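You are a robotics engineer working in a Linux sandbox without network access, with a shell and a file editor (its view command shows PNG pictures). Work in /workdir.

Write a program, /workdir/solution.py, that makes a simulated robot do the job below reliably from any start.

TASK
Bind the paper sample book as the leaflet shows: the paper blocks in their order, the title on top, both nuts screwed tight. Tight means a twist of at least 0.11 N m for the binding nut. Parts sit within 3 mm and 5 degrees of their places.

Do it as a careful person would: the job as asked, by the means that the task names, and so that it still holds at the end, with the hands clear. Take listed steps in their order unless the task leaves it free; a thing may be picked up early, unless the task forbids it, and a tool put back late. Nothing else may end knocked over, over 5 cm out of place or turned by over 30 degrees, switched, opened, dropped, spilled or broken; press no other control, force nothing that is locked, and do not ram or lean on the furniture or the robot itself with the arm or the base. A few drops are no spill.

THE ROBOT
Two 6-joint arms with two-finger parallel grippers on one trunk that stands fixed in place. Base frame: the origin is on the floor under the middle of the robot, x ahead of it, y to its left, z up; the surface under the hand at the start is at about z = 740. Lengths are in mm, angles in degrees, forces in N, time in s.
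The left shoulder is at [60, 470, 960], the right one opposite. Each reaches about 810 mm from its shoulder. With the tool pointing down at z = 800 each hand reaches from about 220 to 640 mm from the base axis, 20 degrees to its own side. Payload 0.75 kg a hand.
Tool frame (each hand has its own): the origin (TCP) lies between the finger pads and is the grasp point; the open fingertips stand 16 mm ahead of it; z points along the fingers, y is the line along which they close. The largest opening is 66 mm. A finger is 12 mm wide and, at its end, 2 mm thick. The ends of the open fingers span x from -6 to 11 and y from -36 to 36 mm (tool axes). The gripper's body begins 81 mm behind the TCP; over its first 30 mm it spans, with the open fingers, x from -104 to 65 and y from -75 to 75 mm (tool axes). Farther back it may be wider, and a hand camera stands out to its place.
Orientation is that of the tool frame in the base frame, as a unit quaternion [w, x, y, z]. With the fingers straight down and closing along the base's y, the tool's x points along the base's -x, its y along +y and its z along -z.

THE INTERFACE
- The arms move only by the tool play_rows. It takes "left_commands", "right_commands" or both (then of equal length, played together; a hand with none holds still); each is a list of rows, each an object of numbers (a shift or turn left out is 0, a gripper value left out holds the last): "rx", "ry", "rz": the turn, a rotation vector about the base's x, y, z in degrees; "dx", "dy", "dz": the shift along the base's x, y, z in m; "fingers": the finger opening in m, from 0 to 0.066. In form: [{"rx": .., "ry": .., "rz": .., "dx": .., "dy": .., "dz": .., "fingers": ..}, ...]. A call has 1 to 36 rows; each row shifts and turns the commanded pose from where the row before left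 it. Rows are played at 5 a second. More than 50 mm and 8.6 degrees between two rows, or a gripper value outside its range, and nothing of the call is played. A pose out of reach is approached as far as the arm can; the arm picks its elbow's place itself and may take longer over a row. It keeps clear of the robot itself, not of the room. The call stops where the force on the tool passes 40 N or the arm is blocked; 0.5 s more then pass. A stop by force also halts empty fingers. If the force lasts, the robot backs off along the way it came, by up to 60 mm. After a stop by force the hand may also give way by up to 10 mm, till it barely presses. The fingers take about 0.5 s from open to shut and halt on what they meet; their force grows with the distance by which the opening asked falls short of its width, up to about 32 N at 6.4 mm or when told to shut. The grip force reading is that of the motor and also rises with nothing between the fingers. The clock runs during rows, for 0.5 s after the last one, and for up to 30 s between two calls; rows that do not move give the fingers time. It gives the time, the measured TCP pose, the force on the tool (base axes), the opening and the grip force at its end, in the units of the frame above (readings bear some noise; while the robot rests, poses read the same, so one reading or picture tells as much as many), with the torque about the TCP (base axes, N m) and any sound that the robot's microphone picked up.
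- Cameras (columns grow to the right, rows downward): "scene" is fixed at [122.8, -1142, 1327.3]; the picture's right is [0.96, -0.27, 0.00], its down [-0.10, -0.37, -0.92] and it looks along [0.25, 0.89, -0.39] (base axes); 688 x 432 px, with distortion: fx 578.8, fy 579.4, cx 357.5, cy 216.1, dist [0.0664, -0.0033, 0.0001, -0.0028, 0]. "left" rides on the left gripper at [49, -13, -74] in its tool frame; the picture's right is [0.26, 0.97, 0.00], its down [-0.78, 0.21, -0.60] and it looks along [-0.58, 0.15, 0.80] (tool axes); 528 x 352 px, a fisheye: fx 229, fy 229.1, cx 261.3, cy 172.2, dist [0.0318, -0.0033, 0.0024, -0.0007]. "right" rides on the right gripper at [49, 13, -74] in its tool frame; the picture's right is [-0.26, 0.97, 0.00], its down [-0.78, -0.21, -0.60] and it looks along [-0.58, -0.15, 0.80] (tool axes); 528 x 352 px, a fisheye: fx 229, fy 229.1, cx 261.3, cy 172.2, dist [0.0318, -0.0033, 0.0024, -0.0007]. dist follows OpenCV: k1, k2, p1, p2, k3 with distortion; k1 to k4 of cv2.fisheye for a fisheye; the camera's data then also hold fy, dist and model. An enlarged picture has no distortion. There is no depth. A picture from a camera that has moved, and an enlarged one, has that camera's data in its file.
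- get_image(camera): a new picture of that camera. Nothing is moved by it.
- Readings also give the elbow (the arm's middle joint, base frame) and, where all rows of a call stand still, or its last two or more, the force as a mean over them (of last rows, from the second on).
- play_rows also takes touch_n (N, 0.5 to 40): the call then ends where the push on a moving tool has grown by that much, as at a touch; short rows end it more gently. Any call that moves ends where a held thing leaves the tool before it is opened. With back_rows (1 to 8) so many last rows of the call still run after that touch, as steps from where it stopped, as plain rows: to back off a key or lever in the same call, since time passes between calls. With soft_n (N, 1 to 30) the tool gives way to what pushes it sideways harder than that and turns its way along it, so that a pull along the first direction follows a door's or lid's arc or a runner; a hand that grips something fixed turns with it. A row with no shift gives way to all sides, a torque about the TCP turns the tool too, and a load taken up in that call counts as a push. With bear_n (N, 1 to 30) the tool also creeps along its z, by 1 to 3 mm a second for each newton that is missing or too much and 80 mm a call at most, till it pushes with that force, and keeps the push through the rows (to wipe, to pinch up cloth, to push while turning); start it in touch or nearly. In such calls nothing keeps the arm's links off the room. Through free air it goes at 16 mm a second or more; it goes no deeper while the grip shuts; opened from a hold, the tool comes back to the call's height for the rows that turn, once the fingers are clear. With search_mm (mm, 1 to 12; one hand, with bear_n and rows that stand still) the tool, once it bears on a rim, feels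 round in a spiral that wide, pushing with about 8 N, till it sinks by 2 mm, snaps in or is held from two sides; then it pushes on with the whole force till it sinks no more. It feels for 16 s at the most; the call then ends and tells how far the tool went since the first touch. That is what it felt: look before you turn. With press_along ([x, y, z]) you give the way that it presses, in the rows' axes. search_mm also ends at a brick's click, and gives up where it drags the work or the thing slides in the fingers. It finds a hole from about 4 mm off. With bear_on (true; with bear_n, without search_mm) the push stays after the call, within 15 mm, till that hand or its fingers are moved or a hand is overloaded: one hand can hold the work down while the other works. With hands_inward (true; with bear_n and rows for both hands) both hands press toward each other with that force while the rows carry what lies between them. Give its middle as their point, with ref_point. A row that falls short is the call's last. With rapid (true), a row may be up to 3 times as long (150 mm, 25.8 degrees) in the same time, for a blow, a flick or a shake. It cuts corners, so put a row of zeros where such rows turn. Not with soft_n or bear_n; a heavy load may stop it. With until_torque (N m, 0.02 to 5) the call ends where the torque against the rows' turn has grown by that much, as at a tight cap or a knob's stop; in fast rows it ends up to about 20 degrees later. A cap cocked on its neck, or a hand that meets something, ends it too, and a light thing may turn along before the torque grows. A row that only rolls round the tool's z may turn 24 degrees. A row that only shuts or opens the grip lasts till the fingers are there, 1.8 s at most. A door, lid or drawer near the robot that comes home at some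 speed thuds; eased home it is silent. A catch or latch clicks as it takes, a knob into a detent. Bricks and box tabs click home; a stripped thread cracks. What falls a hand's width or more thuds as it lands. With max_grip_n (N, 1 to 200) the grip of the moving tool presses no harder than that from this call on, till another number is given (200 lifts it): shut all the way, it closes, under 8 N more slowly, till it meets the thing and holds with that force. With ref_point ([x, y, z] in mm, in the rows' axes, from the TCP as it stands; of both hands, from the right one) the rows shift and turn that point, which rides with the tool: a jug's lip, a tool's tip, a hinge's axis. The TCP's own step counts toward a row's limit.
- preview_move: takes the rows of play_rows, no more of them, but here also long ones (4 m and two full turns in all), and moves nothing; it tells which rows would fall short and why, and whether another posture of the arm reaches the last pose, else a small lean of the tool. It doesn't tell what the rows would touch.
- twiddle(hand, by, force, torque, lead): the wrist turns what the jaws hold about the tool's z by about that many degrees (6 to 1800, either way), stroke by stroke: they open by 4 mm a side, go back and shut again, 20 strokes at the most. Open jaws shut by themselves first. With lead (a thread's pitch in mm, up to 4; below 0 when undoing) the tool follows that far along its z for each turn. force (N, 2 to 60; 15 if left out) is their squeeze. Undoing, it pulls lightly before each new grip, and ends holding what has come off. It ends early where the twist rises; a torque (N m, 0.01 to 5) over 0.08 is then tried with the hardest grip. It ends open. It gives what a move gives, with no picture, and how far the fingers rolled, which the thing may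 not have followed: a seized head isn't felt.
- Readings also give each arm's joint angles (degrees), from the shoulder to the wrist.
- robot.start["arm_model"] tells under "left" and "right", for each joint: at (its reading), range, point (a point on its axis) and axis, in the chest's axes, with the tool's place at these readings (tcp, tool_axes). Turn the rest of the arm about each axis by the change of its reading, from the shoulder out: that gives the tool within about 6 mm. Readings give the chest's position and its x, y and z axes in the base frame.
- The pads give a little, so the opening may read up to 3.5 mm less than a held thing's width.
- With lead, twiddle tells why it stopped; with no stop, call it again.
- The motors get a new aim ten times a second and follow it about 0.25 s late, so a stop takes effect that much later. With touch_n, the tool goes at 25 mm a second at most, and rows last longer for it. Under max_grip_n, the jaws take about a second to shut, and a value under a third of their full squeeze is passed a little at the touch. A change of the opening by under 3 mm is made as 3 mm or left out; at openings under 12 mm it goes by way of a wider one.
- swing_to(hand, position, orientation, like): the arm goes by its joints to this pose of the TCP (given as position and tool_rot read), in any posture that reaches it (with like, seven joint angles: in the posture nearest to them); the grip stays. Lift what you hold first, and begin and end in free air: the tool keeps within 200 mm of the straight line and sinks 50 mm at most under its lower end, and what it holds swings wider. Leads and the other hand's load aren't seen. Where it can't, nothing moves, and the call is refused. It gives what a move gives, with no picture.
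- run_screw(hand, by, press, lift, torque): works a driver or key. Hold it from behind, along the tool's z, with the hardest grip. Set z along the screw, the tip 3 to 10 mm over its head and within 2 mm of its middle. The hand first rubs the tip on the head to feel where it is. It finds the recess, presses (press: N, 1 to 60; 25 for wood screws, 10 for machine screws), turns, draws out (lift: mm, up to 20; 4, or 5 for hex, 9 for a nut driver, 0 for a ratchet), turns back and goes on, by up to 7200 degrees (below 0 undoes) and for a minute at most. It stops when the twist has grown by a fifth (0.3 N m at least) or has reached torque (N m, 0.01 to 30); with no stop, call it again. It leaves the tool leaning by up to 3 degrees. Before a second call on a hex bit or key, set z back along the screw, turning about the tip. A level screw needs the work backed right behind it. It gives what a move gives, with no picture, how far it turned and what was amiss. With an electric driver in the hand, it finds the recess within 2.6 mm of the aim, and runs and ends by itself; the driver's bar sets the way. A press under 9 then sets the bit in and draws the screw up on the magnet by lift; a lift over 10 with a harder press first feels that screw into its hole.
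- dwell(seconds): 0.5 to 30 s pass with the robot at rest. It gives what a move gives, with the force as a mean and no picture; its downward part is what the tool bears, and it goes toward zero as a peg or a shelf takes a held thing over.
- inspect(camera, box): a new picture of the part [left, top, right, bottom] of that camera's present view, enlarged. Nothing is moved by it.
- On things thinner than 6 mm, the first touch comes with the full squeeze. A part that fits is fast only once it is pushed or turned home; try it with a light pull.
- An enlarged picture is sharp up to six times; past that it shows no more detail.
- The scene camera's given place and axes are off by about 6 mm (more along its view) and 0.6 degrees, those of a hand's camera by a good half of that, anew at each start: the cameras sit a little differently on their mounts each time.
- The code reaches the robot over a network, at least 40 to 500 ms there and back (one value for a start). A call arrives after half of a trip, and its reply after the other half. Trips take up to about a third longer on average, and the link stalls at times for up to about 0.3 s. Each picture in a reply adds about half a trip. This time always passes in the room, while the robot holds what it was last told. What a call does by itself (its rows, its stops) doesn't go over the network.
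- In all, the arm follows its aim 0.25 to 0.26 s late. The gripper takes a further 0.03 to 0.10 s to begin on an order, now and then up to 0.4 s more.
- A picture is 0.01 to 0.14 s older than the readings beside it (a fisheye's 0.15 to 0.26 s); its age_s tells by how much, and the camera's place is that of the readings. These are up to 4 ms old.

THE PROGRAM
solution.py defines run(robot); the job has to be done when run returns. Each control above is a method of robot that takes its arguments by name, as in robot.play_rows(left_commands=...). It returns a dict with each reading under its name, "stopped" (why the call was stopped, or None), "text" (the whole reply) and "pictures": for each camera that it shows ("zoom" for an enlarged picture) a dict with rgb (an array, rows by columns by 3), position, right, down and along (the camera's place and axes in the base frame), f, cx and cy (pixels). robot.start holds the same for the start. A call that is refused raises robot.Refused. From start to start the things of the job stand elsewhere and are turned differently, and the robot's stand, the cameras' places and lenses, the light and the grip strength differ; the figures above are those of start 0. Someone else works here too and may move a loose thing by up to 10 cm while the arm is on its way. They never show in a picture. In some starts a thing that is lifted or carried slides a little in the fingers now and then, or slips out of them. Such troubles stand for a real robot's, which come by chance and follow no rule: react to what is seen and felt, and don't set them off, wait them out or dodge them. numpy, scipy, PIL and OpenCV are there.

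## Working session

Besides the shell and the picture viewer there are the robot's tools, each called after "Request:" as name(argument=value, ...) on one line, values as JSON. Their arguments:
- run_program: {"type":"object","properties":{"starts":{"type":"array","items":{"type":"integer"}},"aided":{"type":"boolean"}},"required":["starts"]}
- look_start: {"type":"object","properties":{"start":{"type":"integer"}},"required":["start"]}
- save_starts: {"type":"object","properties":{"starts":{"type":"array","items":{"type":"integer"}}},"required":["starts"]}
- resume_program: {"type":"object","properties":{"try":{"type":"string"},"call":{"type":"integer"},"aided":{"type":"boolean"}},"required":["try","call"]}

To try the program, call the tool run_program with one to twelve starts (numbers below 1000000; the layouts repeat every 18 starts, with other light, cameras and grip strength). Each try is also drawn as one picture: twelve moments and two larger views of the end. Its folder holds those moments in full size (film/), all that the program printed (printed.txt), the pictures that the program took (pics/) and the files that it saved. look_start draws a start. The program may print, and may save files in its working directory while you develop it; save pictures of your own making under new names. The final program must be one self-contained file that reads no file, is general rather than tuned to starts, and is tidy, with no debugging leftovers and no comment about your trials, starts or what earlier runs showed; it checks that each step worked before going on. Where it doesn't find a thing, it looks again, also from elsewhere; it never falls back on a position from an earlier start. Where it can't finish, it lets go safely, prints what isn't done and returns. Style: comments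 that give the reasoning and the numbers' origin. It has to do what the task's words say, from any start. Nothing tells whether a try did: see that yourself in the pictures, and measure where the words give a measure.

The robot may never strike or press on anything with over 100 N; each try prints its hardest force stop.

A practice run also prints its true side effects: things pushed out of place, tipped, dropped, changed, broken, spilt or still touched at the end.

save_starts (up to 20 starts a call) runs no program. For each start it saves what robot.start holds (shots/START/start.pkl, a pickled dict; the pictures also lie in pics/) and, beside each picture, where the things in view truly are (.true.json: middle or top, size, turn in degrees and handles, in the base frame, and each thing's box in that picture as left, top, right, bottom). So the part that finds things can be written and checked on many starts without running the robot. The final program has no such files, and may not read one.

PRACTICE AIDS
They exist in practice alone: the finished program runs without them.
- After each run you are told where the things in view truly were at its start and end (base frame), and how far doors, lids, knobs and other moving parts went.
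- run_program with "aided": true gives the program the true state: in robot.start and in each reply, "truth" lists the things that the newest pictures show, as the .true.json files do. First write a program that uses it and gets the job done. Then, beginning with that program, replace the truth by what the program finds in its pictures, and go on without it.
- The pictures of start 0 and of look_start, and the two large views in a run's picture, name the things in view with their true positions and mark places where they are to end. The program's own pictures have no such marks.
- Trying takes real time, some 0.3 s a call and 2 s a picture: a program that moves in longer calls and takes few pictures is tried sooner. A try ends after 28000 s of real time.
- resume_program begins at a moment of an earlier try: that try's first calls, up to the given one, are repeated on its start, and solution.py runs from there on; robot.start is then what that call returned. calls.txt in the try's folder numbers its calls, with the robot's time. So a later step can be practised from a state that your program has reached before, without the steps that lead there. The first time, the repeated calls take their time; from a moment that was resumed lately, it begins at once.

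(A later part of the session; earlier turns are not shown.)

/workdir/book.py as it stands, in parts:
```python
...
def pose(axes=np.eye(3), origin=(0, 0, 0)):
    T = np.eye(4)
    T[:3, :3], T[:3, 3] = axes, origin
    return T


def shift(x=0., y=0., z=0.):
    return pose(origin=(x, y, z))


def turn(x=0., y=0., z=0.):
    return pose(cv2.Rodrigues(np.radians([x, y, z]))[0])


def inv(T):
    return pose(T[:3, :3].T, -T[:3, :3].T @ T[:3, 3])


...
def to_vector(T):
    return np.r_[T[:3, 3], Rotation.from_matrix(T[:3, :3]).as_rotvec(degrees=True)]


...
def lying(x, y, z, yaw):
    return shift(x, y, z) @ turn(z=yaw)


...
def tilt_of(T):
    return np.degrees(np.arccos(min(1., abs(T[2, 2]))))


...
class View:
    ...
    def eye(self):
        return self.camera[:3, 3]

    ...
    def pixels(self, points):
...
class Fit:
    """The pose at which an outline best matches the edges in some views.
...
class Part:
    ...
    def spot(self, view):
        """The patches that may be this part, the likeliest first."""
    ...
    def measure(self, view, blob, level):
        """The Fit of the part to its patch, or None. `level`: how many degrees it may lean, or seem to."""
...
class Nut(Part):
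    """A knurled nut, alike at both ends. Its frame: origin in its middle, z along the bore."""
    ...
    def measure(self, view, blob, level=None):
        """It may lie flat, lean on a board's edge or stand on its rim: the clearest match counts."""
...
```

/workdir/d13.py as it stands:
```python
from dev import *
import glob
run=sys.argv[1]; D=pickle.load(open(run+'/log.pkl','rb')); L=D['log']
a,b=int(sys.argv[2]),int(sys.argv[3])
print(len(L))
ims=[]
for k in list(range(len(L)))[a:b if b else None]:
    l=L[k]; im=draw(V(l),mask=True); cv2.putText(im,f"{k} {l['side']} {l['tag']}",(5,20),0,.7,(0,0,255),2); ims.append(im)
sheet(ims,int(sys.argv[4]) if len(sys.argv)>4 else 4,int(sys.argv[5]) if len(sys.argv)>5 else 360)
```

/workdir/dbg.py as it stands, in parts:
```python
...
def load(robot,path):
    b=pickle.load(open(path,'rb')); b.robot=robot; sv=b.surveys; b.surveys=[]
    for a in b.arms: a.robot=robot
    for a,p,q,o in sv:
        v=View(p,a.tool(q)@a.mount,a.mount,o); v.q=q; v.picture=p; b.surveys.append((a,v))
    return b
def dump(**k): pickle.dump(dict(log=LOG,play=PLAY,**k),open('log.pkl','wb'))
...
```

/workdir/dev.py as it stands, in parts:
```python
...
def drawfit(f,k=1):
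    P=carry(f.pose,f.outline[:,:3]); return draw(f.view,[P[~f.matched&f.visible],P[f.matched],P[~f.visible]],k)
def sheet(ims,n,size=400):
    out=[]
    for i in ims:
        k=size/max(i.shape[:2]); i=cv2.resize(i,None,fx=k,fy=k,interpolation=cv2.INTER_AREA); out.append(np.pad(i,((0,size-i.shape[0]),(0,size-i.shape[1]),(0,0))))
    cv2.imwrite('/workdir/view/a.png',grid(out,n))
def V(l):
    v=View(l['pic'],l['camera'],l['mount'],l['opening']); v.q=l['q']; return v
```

```bash
cd /workdir; for n in 26 32; do echo "=== $n"; sed -n '/first nut/,$p' runs/042_start$n/out.txt | cut -c1-260 | grep -v '^  File\|^    '; done; grep -h reconcile runs/042_*/out.txt; grep -h END runs/042_*/out.txt
```

```text
=== 26
== screwing on the first nut call 409 pic 67 real 796 cpu 16
Traceback (most recent call last):
book.Trouble: a nut cannot be set on its post
V2 unaided
END FAIL screwing on the first nut: Trouble('a nut cannot be set on its post') call 539 real 1085
=== 32
== screwing on the first nut call 332 pic 53 real 597 cpu 13
  nut [364.08 266.91 752.88] [0. 0. 1.] moved [ 0.76  0.65 -0.44]
  nut miss [-0.82  0.51  0.34 -0.03 -0.02  0.04] lean 0
  held [ 2.39  0.2  11.43] tilt 3.0 share 1.00 0.96
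  rough [-0.06  0.54  1.9  -0.04  0.01  0.1 ] 0.97 post [-0.31 -0.17  0.01] 1.00
  nut depth 6.3 6/2.3 6/1.2 6/1.5 6/1.2 5/0.7 5/0.5 5/0.4 4/0.9 3/0.3 3/0.6 2/0.3 -1/0.7 -1/0.6 -4/0.4 -6/0.4 -6/0.4 -6/0.5 -6/0.4 -6/0.6 -6/0.7 -6/0.8 -6/0.8 -6/0.7 push 9.6
  on book [-40.72  18.9   54.07] 0.91
  hold [-2.13 -1.8  -0.91]
  round [345.82  42.68   4.12] miss [  1.04   0.23 -29.12]
  round [346.25  42.81   4.88] miss [ 3.93  0.87 -0.9 ]
  round [346.93  42.89   5.48] miss [2.84 0.57 0.74]
  round [346.72  43.58   4.5 ] miss [ 0.79  0.   -0.84]
 0.010/1, -0.030/1, 0.010/1, 0.020/1, 0.038/5, 0.022/5,  round [346.93  45.     2.78] miss [ 0.15  0.13 -1.15]
 0.020/1, -0.020/1, 0.046/5,  round [346.99  45.07   2.13] miss [-1.05  0.45 -1.41]
 0.022/5 0.034/5 0.020/5 0.036/5 g27,  round [346.83  45.43   1.8 ] miss [-1.24 -0.13 -1.2 ]
 0.012/5 0.004/5 0.044/5 0.022/5 g27,  round [347.17  45.23   1.68] miss [-0.41  0.37 -1.54]
 0.030/5 0.026/5 0.030/5 0.024/5 g28,  round [346.79  45.04   1.52] miss [-0.51 -0.82 -2.28]
  round [347.02  45.21   1.25] miss [ 1.87  0.38 -0.52]
 0.022/5 0.040/5 0.030/5 0.034/5 g28,  round [342.86  47.33   0.76] miss [-1.59 -2.22 -1.2 ]
 0.010/5 0.024/5 0.018/5 0.026/5 g26,  round [345.25  46.55   0.88] miss [ 0.36 -0.05 -1.01]
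 0.018/5 0.024/5 0.018/5 0.030/5 g27,  round [344.51  46.83   0.07] miss [-0.44 -2.14 -2.44]
  round [344.72  46.56   0.08] miss [3.41 0.83 0.78]
  round [345.21  46.16  -0.09] miss [ 2.77 -0.02 -0.78]
  round [345.32  46.35  -0.03] miss [ 3.07 -0.37 -0.57]
  round [345.54  46.01  -0.01] miss [ 2.75  0.96 -0.57]
  round [345.74  45.84  -0.13] miss [ 2.55  0.47 -0.77]
Traceback (most recent call last):
book.Trouble: the fingers cannot be set round the nut
V2 unaided
END FAIL screwing on the first nut: Trouble('the fingers cannot be set round the nut') call 674 real 1501
  reconcile [ 1.18 -0.23] [ 0.03 -0.15  0.52  0.47 -0.09]
  reconcile [0.03 2.57] [-0.05  0.29 -0.69  0.01  1.03]
  reconcile [ 0.93 -1.4 ] [ 0.05 -0.17  0.41  0.37 -0.56]
  reconcile [-0.67  0.94] [-0.03  0.19 -0.53 -0.27  0.38]
  reconcile [-1.07 -0.59] [-0.01 -0.32  0.93 -0.43 -0.23]
  reconcile [1.03 1.57] [-0.01  0.37 -0.94  0.41  0.63]
  reconcile [0.45 2.17] [-0.03  0.22 -0.62  0.18  0.87]
  reconcile [-0.2  -0.93] [ 0.01 -0.12  0.3  -0.08 -0.37]
  reconcile [0.01 0.6 ] [-0.01  0.04 -0.07  0.    0.24]
  reconcile [ 1.17 -0.2 ] [ 0.03  0.02  0.    0.47 -0.08]
  reconcile [0.21 0.46] [-0.   -0.09  0.35  0.08  0.18]
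  reconcile [ 1.5  -0.84] [ 0.05 -0.12  0.45  0.6  -0.34]
END OK call 1039 real 2659
END OK call 1219 real 3824
END FAIL threading the green block: Trouble('the green block is out of reach') call 127 real 243
END OK call 1077 real 3916
END FAIL screwing on the first nut: Trouble('a nut cannot be set on its post') call 539 real 1085
END OK call 936 real 2960
END OK call 1001 real 2793
END OK call 847 real 2133
END FAIL screwing on the first nut: Trouble('the fingers cannot be set round the nut') call 674 real 1501
END OK call 862 real 2184
END OK call 953 real 2884
END OK call 971 real 3180
```

```bash
cd /workdir && export OMP_NUM_THREADS=1 && python d13.py runs/042_start26 67 87 5 300
```

```text
105
```

View /workdir/view/a.png

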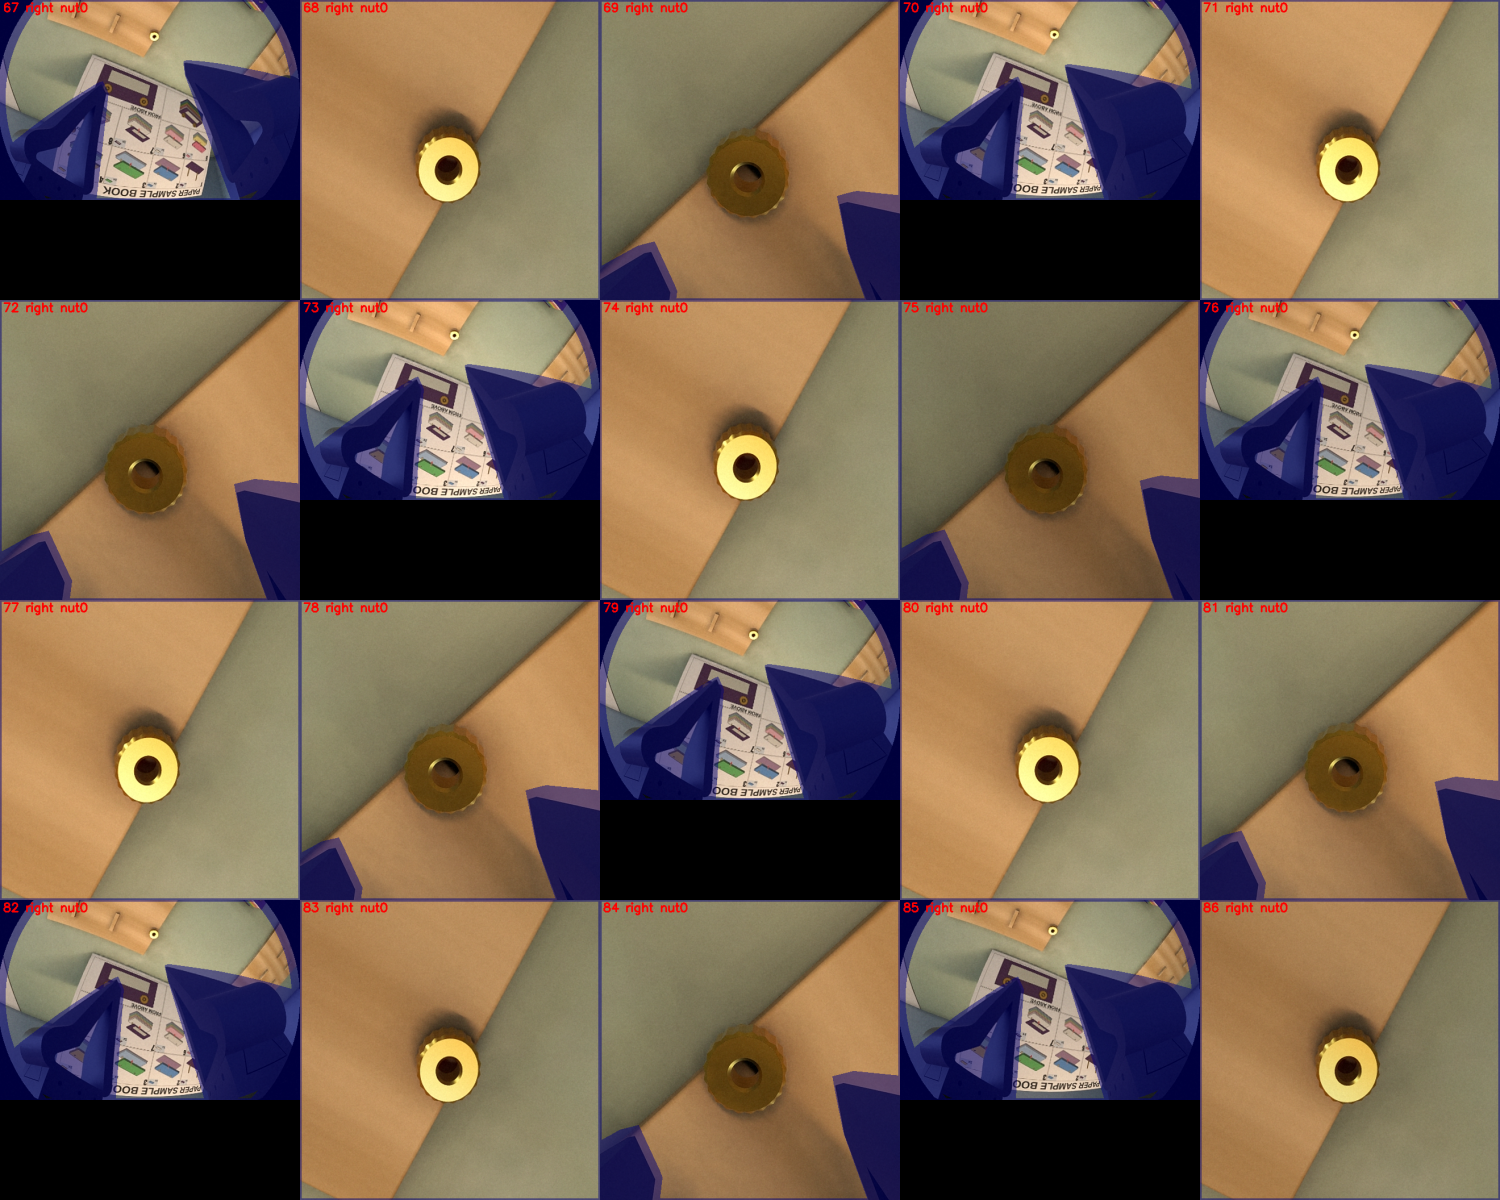

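```bash
cd /workdir && export OMP_NUM_THREADS=1 && cat d22.py | head -30; cat > d30.py <<'E'
from dev import *
D=pickle.load(open('runs/042_start26/log.pkl','rb')); L=D['log']; ims=[]
for k in (68,69,72,75):
    v=V(L[k]); nut=Nut(); bl=nut.spot(v); print(k,[(b.centre,b.area,round(b.length),round(b.width),b.grounded) for b in bl])
    ims.append(cv2.applyColorMap((v.colours*23).astype(np.uint8),cv2.COLORMAP_JET))
    f=nut.measure(v,bl[0]) if bl else None
    if f is None:
        f=Fit(v,P,nut.outline,(5,5,5,2,2,.1),3); print('  fail',to_vector(f.pose),f.share,f.clarity)
    else: P=f.pose; print('  ok',to_vector(f.pose),f.share,f.clarity)
    ims.append(drawfit(f))
sheet(ims,4,400)
E
python d30.py
```

```text
from dev import *
n=Nut()
for run,fl,sl in (('024_start1',748,slice(0,99)),('025_start1',748,slice(0,4)),('036_start1',748,slice(0,6)),('036_start1',786,slice(7,99))):
  n.floor=fl; n.on_book=fl>750
  for l in pickle.load(open('runs/'+run+'/log.pkl','rb'))['log'][sl]:
    if l['pic'].get('model')=='fisheye': continue
    v=V(l); bs=n.spot(v)
    if not bs: continue
    t=time.time(); f=n.measure(v,bs[0])
    print(run,f and (f.pose[:3,3],round(tilt_of(f.pose)),'%.2f %.2f'%(f.share,f.clarity)),'%.1fs'%(time.time()-t))
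68 [(array([531.5, -78. ]), 341, 20, 19, np.float64(1.0))]
  ok [529.62 -79.19 752.53   0.     0.     0.  ] 0.9722222222222222 0.957174308861517
69 [(array([529.5, -79.5]), 335, 19, 19, np.float64(1.0))]
  fail [529.32 -79.61 753.93   0.29   0.22  -0.  ] 0.9907407407407407 0.8230559201096623
72 [(array([530., -79.]), 334, 20, 18, np.float64(1.0))]
  fail [529.38 -79.47 753.54   0.48   0.24  -0.  ] 1.0 0.8253461664898454
75 [(array([530. , -79.5]), 344, 20, 19, np.float64(1.0))]
  fail [529.5  -79.75 753.79   0.05   0.29   0.  ] 1.0 0.7976062533002769
```

View /workdir/view/a.png

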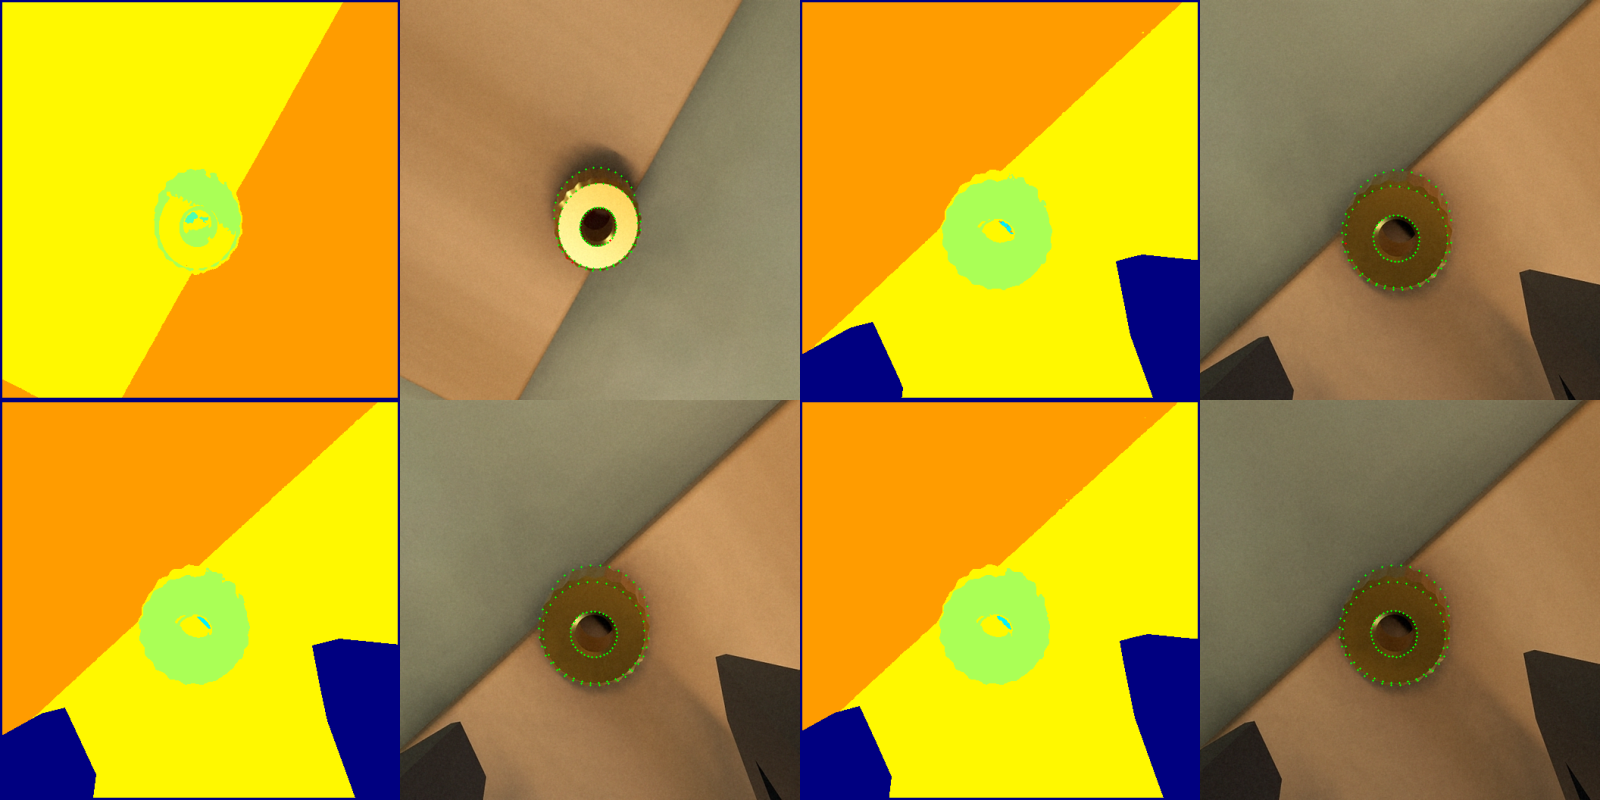

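```bash
cd /workdir && export OMP_NUM_THREADS=1 && cat > d31.py <<'E'
from dev import *
import glob
out=[]
def fits(nut,view,blob):
    middle = np.r_[blob.centre, nut.floor + nut.top]
    sight = (view.eye - middle) / (view.eye - middle)[2]
    guesses = [(shift(*middle + lift * sight - (0, 0, min(lift, 5))), 2) for lift in (0, 5, 10)]
    guesses += [(lying(*middle, yaw) @ turn(y=tilt), 15) for tilt, yaw in (*product((40,), range(0, 360, 45)), *product((85,), range(0, 180, 20)))]
    return [Fit(view, guess, nut.outline, (5, 5, 5, lean, lean, .1), 3) for guess, lean in guesses]
for run in sorted(glob.glob('runs/042_*'))[int(sys.argv[1])::2]:
    L=pickle.load(open(run+'/log.pkl','rb'))['log']; B=pickle.load(open(run+'/s0.pkl','rb')).site[:2,3]
    for k,l in enumerate(L):
        if not l['tag'].startswith('nut') or l['pic'].get('model')=='fisheye' or l['opening']<25: continue
        v=V(l); nut=Nut()
        c=v.eye+v.camera[:3,2]*(770-v.eye[2])/v.camera[2,2]
        if np.linalg.norm(c[:2]-B)<90: nut.on_book,nut.floor=True,786
        for blob in nut.spot(v)[:2]:
            F=fits(nut,v,blob); f=max(F,key=lambda f:f.share+f.clarity)
            O=[g for g in F if tilt_of(inv(f.pose)@g.pose)>15 or np.linalg.norm(f.pose[:3,3]-g.pose[:3,3])>5]
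            g=max(O,key=lambda f:f.share+f.clarity)
            im=drawfit(f); u=v.pixels(f.pose[:3,3]).astype(int); r=int(f.scale*20); im=np.pad(im,((r,r),(r,r),(0,0)))[max(u[1],0):u[1]+2*r,max(u[0],0):u[0]+2*r]
            out.append(dict(run=run[-2:],k=k,book=nut.on_book,p=f.pose[:3,3],tilt=tilt_of(f.pose),share=f.share,clarity=f.clarity,vis=f.visible.mean(),other=(g.share,g.clarity),im=im,op=l['opening']))
pickle.dump(out,open('view/nuts%s.pkl'%sys.argv[1],'wb'))
E
(timeout 550 python d31.py 0 & timeout 550 python d31.py 1; wait); cat > d32.py <<'E'
from dev import *
O=sum((pickle.load(open('view/nuts%d.pkl'%i,'rb')) for i in (0,1)),[]); print(len(O))
O.sort(key=lambda o:min(o['share'],o['clarity']))
print(np.percentile([o['clarity'] for o in O],[1,5,10,25,50]),np.percentile([o['share'] for o in O],[1,5,10,25,50]))
print('other',np.percentile([o['other'] for o in O],[50,90,99,100],axis=0).T)
O=[o for o in O if not (o['run']=='26' and o['k']>72)]
ims=[]
for o in O[:40]:
    im=cv2.resize(o['im'],(190,190)) if o['im'].size else np.zeros((190,190,3),np.uint8)
    cv2.putText(im,"%s/%d %.2f %.2f"%(o['run'],o['k'],o['share'],o['clarity']),(2,14),0,.5,(255,255,255),1); cv2.putText(im,"t%.0f z%.0f o%.2f %.2f"%(o['tilt'],o['p'][2],*o['other']),(2,184),0,.5,(255,255,255),1); ims.append(im)
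sheet(ims,8,190)
E
python d32.py
```

```text
344
[0.8  0.91 0.94 0.96 0.97] [0.88 0.98 0.99 1.   1.  ]
other [[0.83 0.95 0.98 0.99]
 [0.78 0.86 0.9  0.95]]
```

View /workdir/view/a.png

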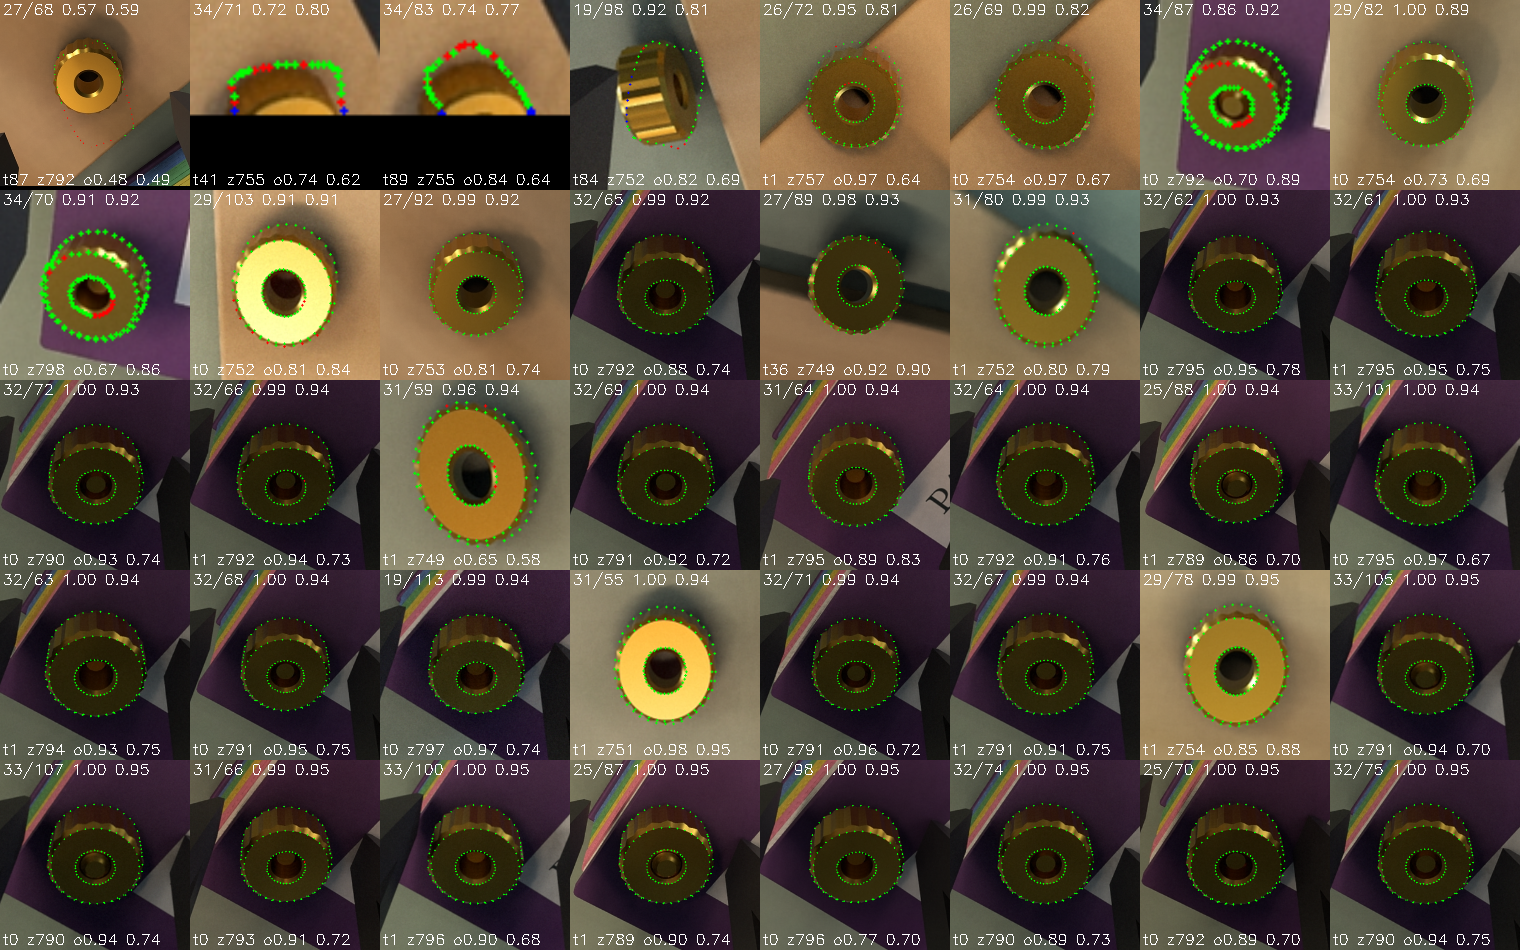

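```bash
cd /workdir && for n in 19 21 25; do echo "=== $n"; sed -n '/first nut/,$p' runs/042_start$n/out.txt | sed -E 's/round \[ *[-0-9.]+ +[-0-9.]+ +([-0-9.]+) *\] miss/z\1/; s/(nut depth [-0-9.]+).*(push.*)/\1 \2/; s/ +/ /g; s/0\.([0-9]{3})\//.\1\//g' | tr '\n' '|' | sed 's/| nut \[/\n nut [/g; s/|==/\n==/g; s/| hold/\n hold/g' | cut -c1-2600; echo; done
```

```text
=== 19
== screwing on the first nut call 427 pic 71 real 717 cpu 17
 nut [ 599.68 -115.21 753.41] [0. 0. 1.] moved [-2.41 -0.33 1.35]| nut miss [-1.86 0.71 -0.25 0.07 0.12 -0.25] lean 20| lay tilt 1 lean 20
 nut [ 444.12 -236.35 753.8 ] [0. 0. 1.] moved [-0. 0.14 -0.66]| nut miss [-0.3 0.25 -0.28 -0.02 0.1 -0.02] lean 0| held [ 2.07 -0.12 13.13] tilt 0.7 share 1.01 0.99| rough [-0.29 0.02 0.53 0.1 0.2 -0.16] 1.00 post [-0.03 0.3 0.03] 1.00| nut depth 4.4 push 10.0| on book [39.53 17.92 57.27] 0.92
 hold [-1.69 -0.53 -1.16]| z4.59 [ -2.44 -2.83 -31.46]| z5.44 [-0.65 -0.55 -0.04]| -.020/1, .020/1, -.010/1, .030/1, .010/1, .038/5, z3.41 [-2.18 -1.07 -0.94]| .010/1, -.010/1, .016/5, .024/5, .022/5, .030/1, z1.97 [-1.92 -0.67 -1.81]| .024/5, .036/5, .030/1, .032/5, .030/1, .050/5, z-0.19 [-0.66 -0.03 -3.98]| z-0.23 [-0.12 -0.17 0.48]| .010/5 .006/5 .030/5 .030/5 g30, z-0.12 [-0.32 -1.51 -1.63]| .024/5 .060/5 .060/5 .058/5 g30, z-0.75 [-2.36 -1.59 -2.74]| z-0.51 [-0.03 -0.81 -0.08]| .068/5 .072/5 .072/5 .078/5 g30, z-0.65 [-1.32 -2.35 -0.83]| .134/5 g30, z-0.72 [ 0.12 -0.84 -1.38]| .146/5 g30, z-0.76 [ 1.05 -0.47 -1.71]| .130/5 g30,| proofs 3
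== screwing on the second nut call 705 pic 94 real 1512 cpu 27
 nut [468.05 217.17 753.35] [0.02 1. 0.02] moved [-0.99 -2.64 2.09]| nut miss [-0.05 1.03 0.23 0.19 -0.25 0.13] lean 30| lay tilt 26 lean 35
 nut [454.54 365.44 751.98] [0. 0. 1.] moved [-0.28 -1.56 1.09]| nut miss [-0.13 -0.71 -1.02 -0.07 -0.18 0.06] lean 0| held [ 0.28 0.2 13.32] tilt 0.4 share 1.00 0.97| rough [ 0.21 -0.63 -0.08 -0.21 -0.03 -1.01] 0.96 post [-0.04 0.11 0.02] 1.00| nut depth 6.4 push 9.2| on book [-40.46 18.99 55.23] 0.89
 hold [-2.62 -2.23 -2.76]| z4.88 [ 4.27 -0.84 -25.63]| z4.67 [ 2.44 0.71 -0.82]| .036/5, .030/1, .024/5, .010/1, .010/1, .020/1, z3.05 [-0.17 -0.46 -4.12]| z2.69 [-1.46 -0.31 -2.78]| z3.07 [ 1.73 -0.08 0.33]| .054/5, z3.2 [-0.95 -2.04 -1.82]| .030/1, .000/1, .020/1, .030/1, .000/1, z1.34 [-0.38 -0.66 -1.09]| .024/5, .010/1, .038/5, -.030/1, -.030/1, .000/1, z-1.12 [ 0.27 -0.68 -2.52]| z-0.8 [ 1.85 0.03 -0.17]| .020/1, .050/5, z-1.41 [ 0.51 -1.33 -0.73]| .058/5 .060/5 .074/5 .074/5 g30, z-2.15 [-0.2 -1.01 -2.95]| z-2.15 [ 3.49 1.04 -0.05]| z-1.67 [ 3.16 0.66 -1.98]| z-2.18 [ 3.08 0.73 -0.65]| z-1.63 [3.08 0.33 0.87]| z-1.94 [ 1.09 0.21 -0.5 ]| .090/5 .098/5 .168/5 g30, z-2.36 [ 1. -1.27 -0.83]| .178/5 g30, z-2.14 [ 1.47 -1.59 -1.43]| .174/5 g30,| proofs 3|V2 unaided|END OK call 1039 real 2659|

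=== 21
== screwing on the first nut call 373 pic 61 real 661 cpu 16
 nut [ 343.36 -172.32 753.22] [0. 0. 1.] moved [ 0.06 0.77 -0.26]| nut miss [-0.27 -1.52 -0.89 -0.18 0.14 0.14] lean 0| held [ 3.66 0.05 12.34] tilt 0.8 share 1.00 0.99| rough [-0.47 -0.9 -0.58 0.21 0.18 -0. ] 1.00 post [0.43 0.2 0.05] 1.00| nut depth 4.7 push 10.5| on book [38.81 18.92 56.66] 0.92
 hold [-1.79 -0.16 -0.94]| z5.48 [ -2.12 -2.1 -29.71]| z5.71 [ 0. 0.38 -1.73]| .046/5, z5.09 [-1.93 1.51 -3.21]| z5.41 [-0.82 -0.52 -2.32]| z5.44 [-1.29 0.28 0.04]| .032/5, .010/1, .020/1, .030/1, .020/5, z3.71 [-0.9 0.06 -0.46]| -.020/1, .014/5, .018/5, .030/1, .010/1, .034/5, z2.29 [-1.39 0.35 -1.56]| .010/1, .010/1, .016/5, .048/5, z0.47 [-2.79 1.02 -2.76]| z0.91 [-0.82 -0.05 -0.79]| .026/5 .028/5 .014/5 -.006/5 g31, z0.7 [-2.07 0.01 -1.29]| .022/5 .012/5 .034/5 .034/5 g31, z0.22 [-1.52 0.56 -2.51]| z-0.1 [-0.77 0.86 0.65]| .020/5 .018/5 .040/5 .036/5 g31, z-0.29 [-2.75 1.62 -1.47]| z-0.33 [-0.29 -0.34 -1.27]| .040/5 .074/5 .054/5 .080/5 g32, z-0.34 [-2.08 -0.19 -2.07]| .076/5 .076/5 .094/5 .144/5 g31, z-1.13 [-0.5 -0.2 -3.49]| z-1.12 [0.22 0.3 0.5 ]| .164/5 g32, z-0.91 [-0.4 -1.12 0.38]| .142/5 g31,| proofs 3
== screwing on the second nut call 708 pic 85 real 1786 cpu 25
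 nut [521.86 289.79 752.04] [0. 0. 1.] moved [-0.18 -0.23 0.87]| nut miss [ 0.52 -0.16 0.19 -0.09 -0.09 0.09] lean 0| held [ 0.3 0.63 12.08] tilt 2.2 share 1.00 0.97| rough [ 0.67 0.53 0.3 0.15 -0.1 -0.11] 0.86 post [0.37 0.72 0. ] 1.00| nut depth 5.9 push 8.0| on book [-39.08 19.71 56.75] 0.92
 hold [ 0.32 -3.44 -2.34]| z5. [ 1.69 -0.54 -31.62]| z4.93 [ 1.76 -0.03 0.12]| .020/1, .018/5, .034/5, .010/1, .020/1, .034/5, z3.7 [-0.52 -0.53 -0.22]| .020/1, .036/5, .020/5, .030/5, .046/5, z2.07 [ 0.36 0.22 -0.14]| .026/5 .018/5 .030/5 .028/5 g31, z2.1 [-0.61 -1.91 -0.25]| .036/5 .024/5 .028/5 .022/5 g31, z1.81 [ 0.25 -1.9 -0.39]| .026/5 .020/5 .036/5 .032/5 g31, z0.91 [-1.22 -1.5 -0.43]| .036/5 .026/5 .034/5 .032/5 g31, z0.53 [-0.31 -0.65 -1.01]| .038/5 .020/5 .004/5 .006/5 g31, z0.58 [ 0.72 -0.89 -1.29]| .018/5 .004/5 .020/5 .020/5 g31, z0.64 [ 0.34 -1.76 -1.92]| .006/5 .016/5 .014/5 .016/5 g31, z0.17 [ 0.15 -1. -1.97]| .034/5 .036/5 .044/5 .034/5 g31, z-0.35 [ 0.25 -1.53 -3.4 ]| z0.2 [ 3.92 -1.3 -0.08]| z-0.25 [ 1.65 -1.53 -0.73]| .076/5 .058/5 .066/5 .092/5 g30, z-0.54 [-0.78 -1.8 -2.56]| z-0.72 [ 2.61 -1.28 -0.07]| z-0.62 [ 2.74 -0.77 -0.98]| z-0.52 [ 1.21 -2.13 -2.55]| z-0.61 [ 0.64 -1.85 -0.66]| .070/5 .094/5 .128/5 g31, z-0.86 [ 0.16 -2.17 -2.29]| z-0.5 [ 2.79 -1.87 -0.59]| z-0.95 [-0.93 -2.5 -2.98]| z-0.64 [ 0.74 -1.92 -0.9 ]| .148/5 g31, z-1.31 [ 0.25 -1.46 -2.29]| z-0.44 [ 2.92 -1.27 -0.2 ]| z-1.24 [ 0.34 -1.6 -1.17]| .142/5 g31,| proofs 3|V2 unaided|END OK call 1219 real 3824|

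=== 25
== screwing on the first nut call 371 pic 57 real 775 cpu 14
 nut [413.66 234.24 751.87] [0. 0. 1.] moved [-0.12 0.96 0.7 ]| nut miss [-1.03 1.35 -1.13 0.1 0.52 0.08] lean 0| held [ 3.14 0.15 12.63] tilt 2.7 share 1.00 0.99| rough [ 0.5 -0.05 -0.48 0.06 0.05 -0.09] 0.96 post [ 0.55 -0.07 -0.01] 0.98| nut depth 4.3 push 9.1| on book [-39.48 19.78 56.16] 0.91
 hold [-1.59 -0.14 -0.92]| z6.67 [ 5.72 0.75 -26.41]| z6.2 [-0.5 -0.25 0.68]| .068/5, z6.15 [-1.98 -1.47 0.03]| .030/1, .030/5, .040/5, .042/5, .082/5, z4.6 [-1.7 -1.29 0.11]| .044/5, .042/5, .064/5, z3.37 [-3.09 0.26 0.1 ]| z3.72 [-0.59 -1.1 0.25]| .074/5, z3.2 [-2.49 -3.15 0.15]| z3.27 [-1.06 -0.69 0.64]| .060/5, z3.28 [-1.92 -3.14 0.36]| z3.3 [ 0.3 -0.07 0.58]| .020/1, z2.37 [ 0.08 -3.84 0.44]| z2.94 [ 1.25 -0.12 0.13]| .034/5, .062/5, z1.66 [ 2.34 -2.07 0.45]| .010/5 .018/5 .040/5 .066/5 g33, z1.64 [ 4.95 -5.97 0.46]| z1.74 [-1.88 -0.52 0.12]| .042/5 .032/5 .044/5 .038/5 g33, z1.4 [-0.8 -3.64 0.38]| z1.25 [ 0.66 -0.05 0.76]| .012/5 .020/5 .026/5 .042/5 g33, z1.47 [-3.04 -3.77 0.13]| z1.52 [0.45 0.96 0.44]| .032/5 .038/5 .052/5 .058/5 g33, z0.53 [ 0.89 -0.46 -0.82]| .056/5 .054/5 .086/5 .082/5 g33, z0.29 [2.66 2.34 0.64]| z0.55 [-1.24 -0.44 0.97]| .062/5 .090/5 .080/5 .082/5 g33, z0.39 [-0.42 -0.56 0.15]| .146/5 g33, z-0.09 [ 0.95 -1.17 0.5 ]| .160/5 g33, z-0.12 [ 1.22 -1.27 0.64]| .162/5 g33,| proofs 3
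== screwing on the second nut call 802 pic 89 real 2594 cpu 24
 nut [ 419.23 -365.88 753.05] [0. 0. 1.] moved [-0.41 -0.68 1.54]| nut miss [-1.28 -0.38 -0.72 -0.08 0.21 -0.03] lean 0| held [ 2.58 0.04 12.15] tilt 1.8 share 1.00 0.95| rough [-0.19 -0.22 -0.09 0.17 0.1 -0. ] 0.99 post [-0.08 -0.5 0.02] 1.00| nut depth 4.2 push 8.3| on book [38.99 18.19 56.51] 0.96
 hold [ 1.54 -2.58 1.16]| z5.67 [ -2.75 -2.46 -29.23]| z5.8 [-0.8 0.22 0.66]| .030/1, .020/1, .000/1, .010/1, .010/1, .020/1, z4.68 [-0.71 0.86 -0.68]| .050/5, z4.09 [-1.18 -0.18 -0.36]| .010/1, .040/5, .030/1, .036/5, .010/1, z2.13 [-1.79 -0.67 -0.22]| .020/1, .030/1, .020/1, .036/5, .050/5, z0.95 [-1.14 0.09 0.34]| .028/5 .008/5 .020/5 .032/5 g33, z0.8 [-0.62 0.6 0.18]| .022/5 .042/5 .036/5 .026/5 g33, z0. [-1.27 -0.07 0.22]| .036/5 .034/5 .046/5 .046/5 g33, z-0.37 [-1.15 0.44 0.07]| .054/5 .046/5 .070/5 .070/5 g33, z-0.97 [-1.5 2.08 -0.36]| .080/5 .072/5 .088/5 .184/5 g33, z-0.9 [-0.98 -0.02 0.58]| .162/5 g32, z-0.51 [-1.23 0.35 0.44]| .178/5 g33,| proofs 3|V2 unaided|END OK call 1077 real 3916|
```

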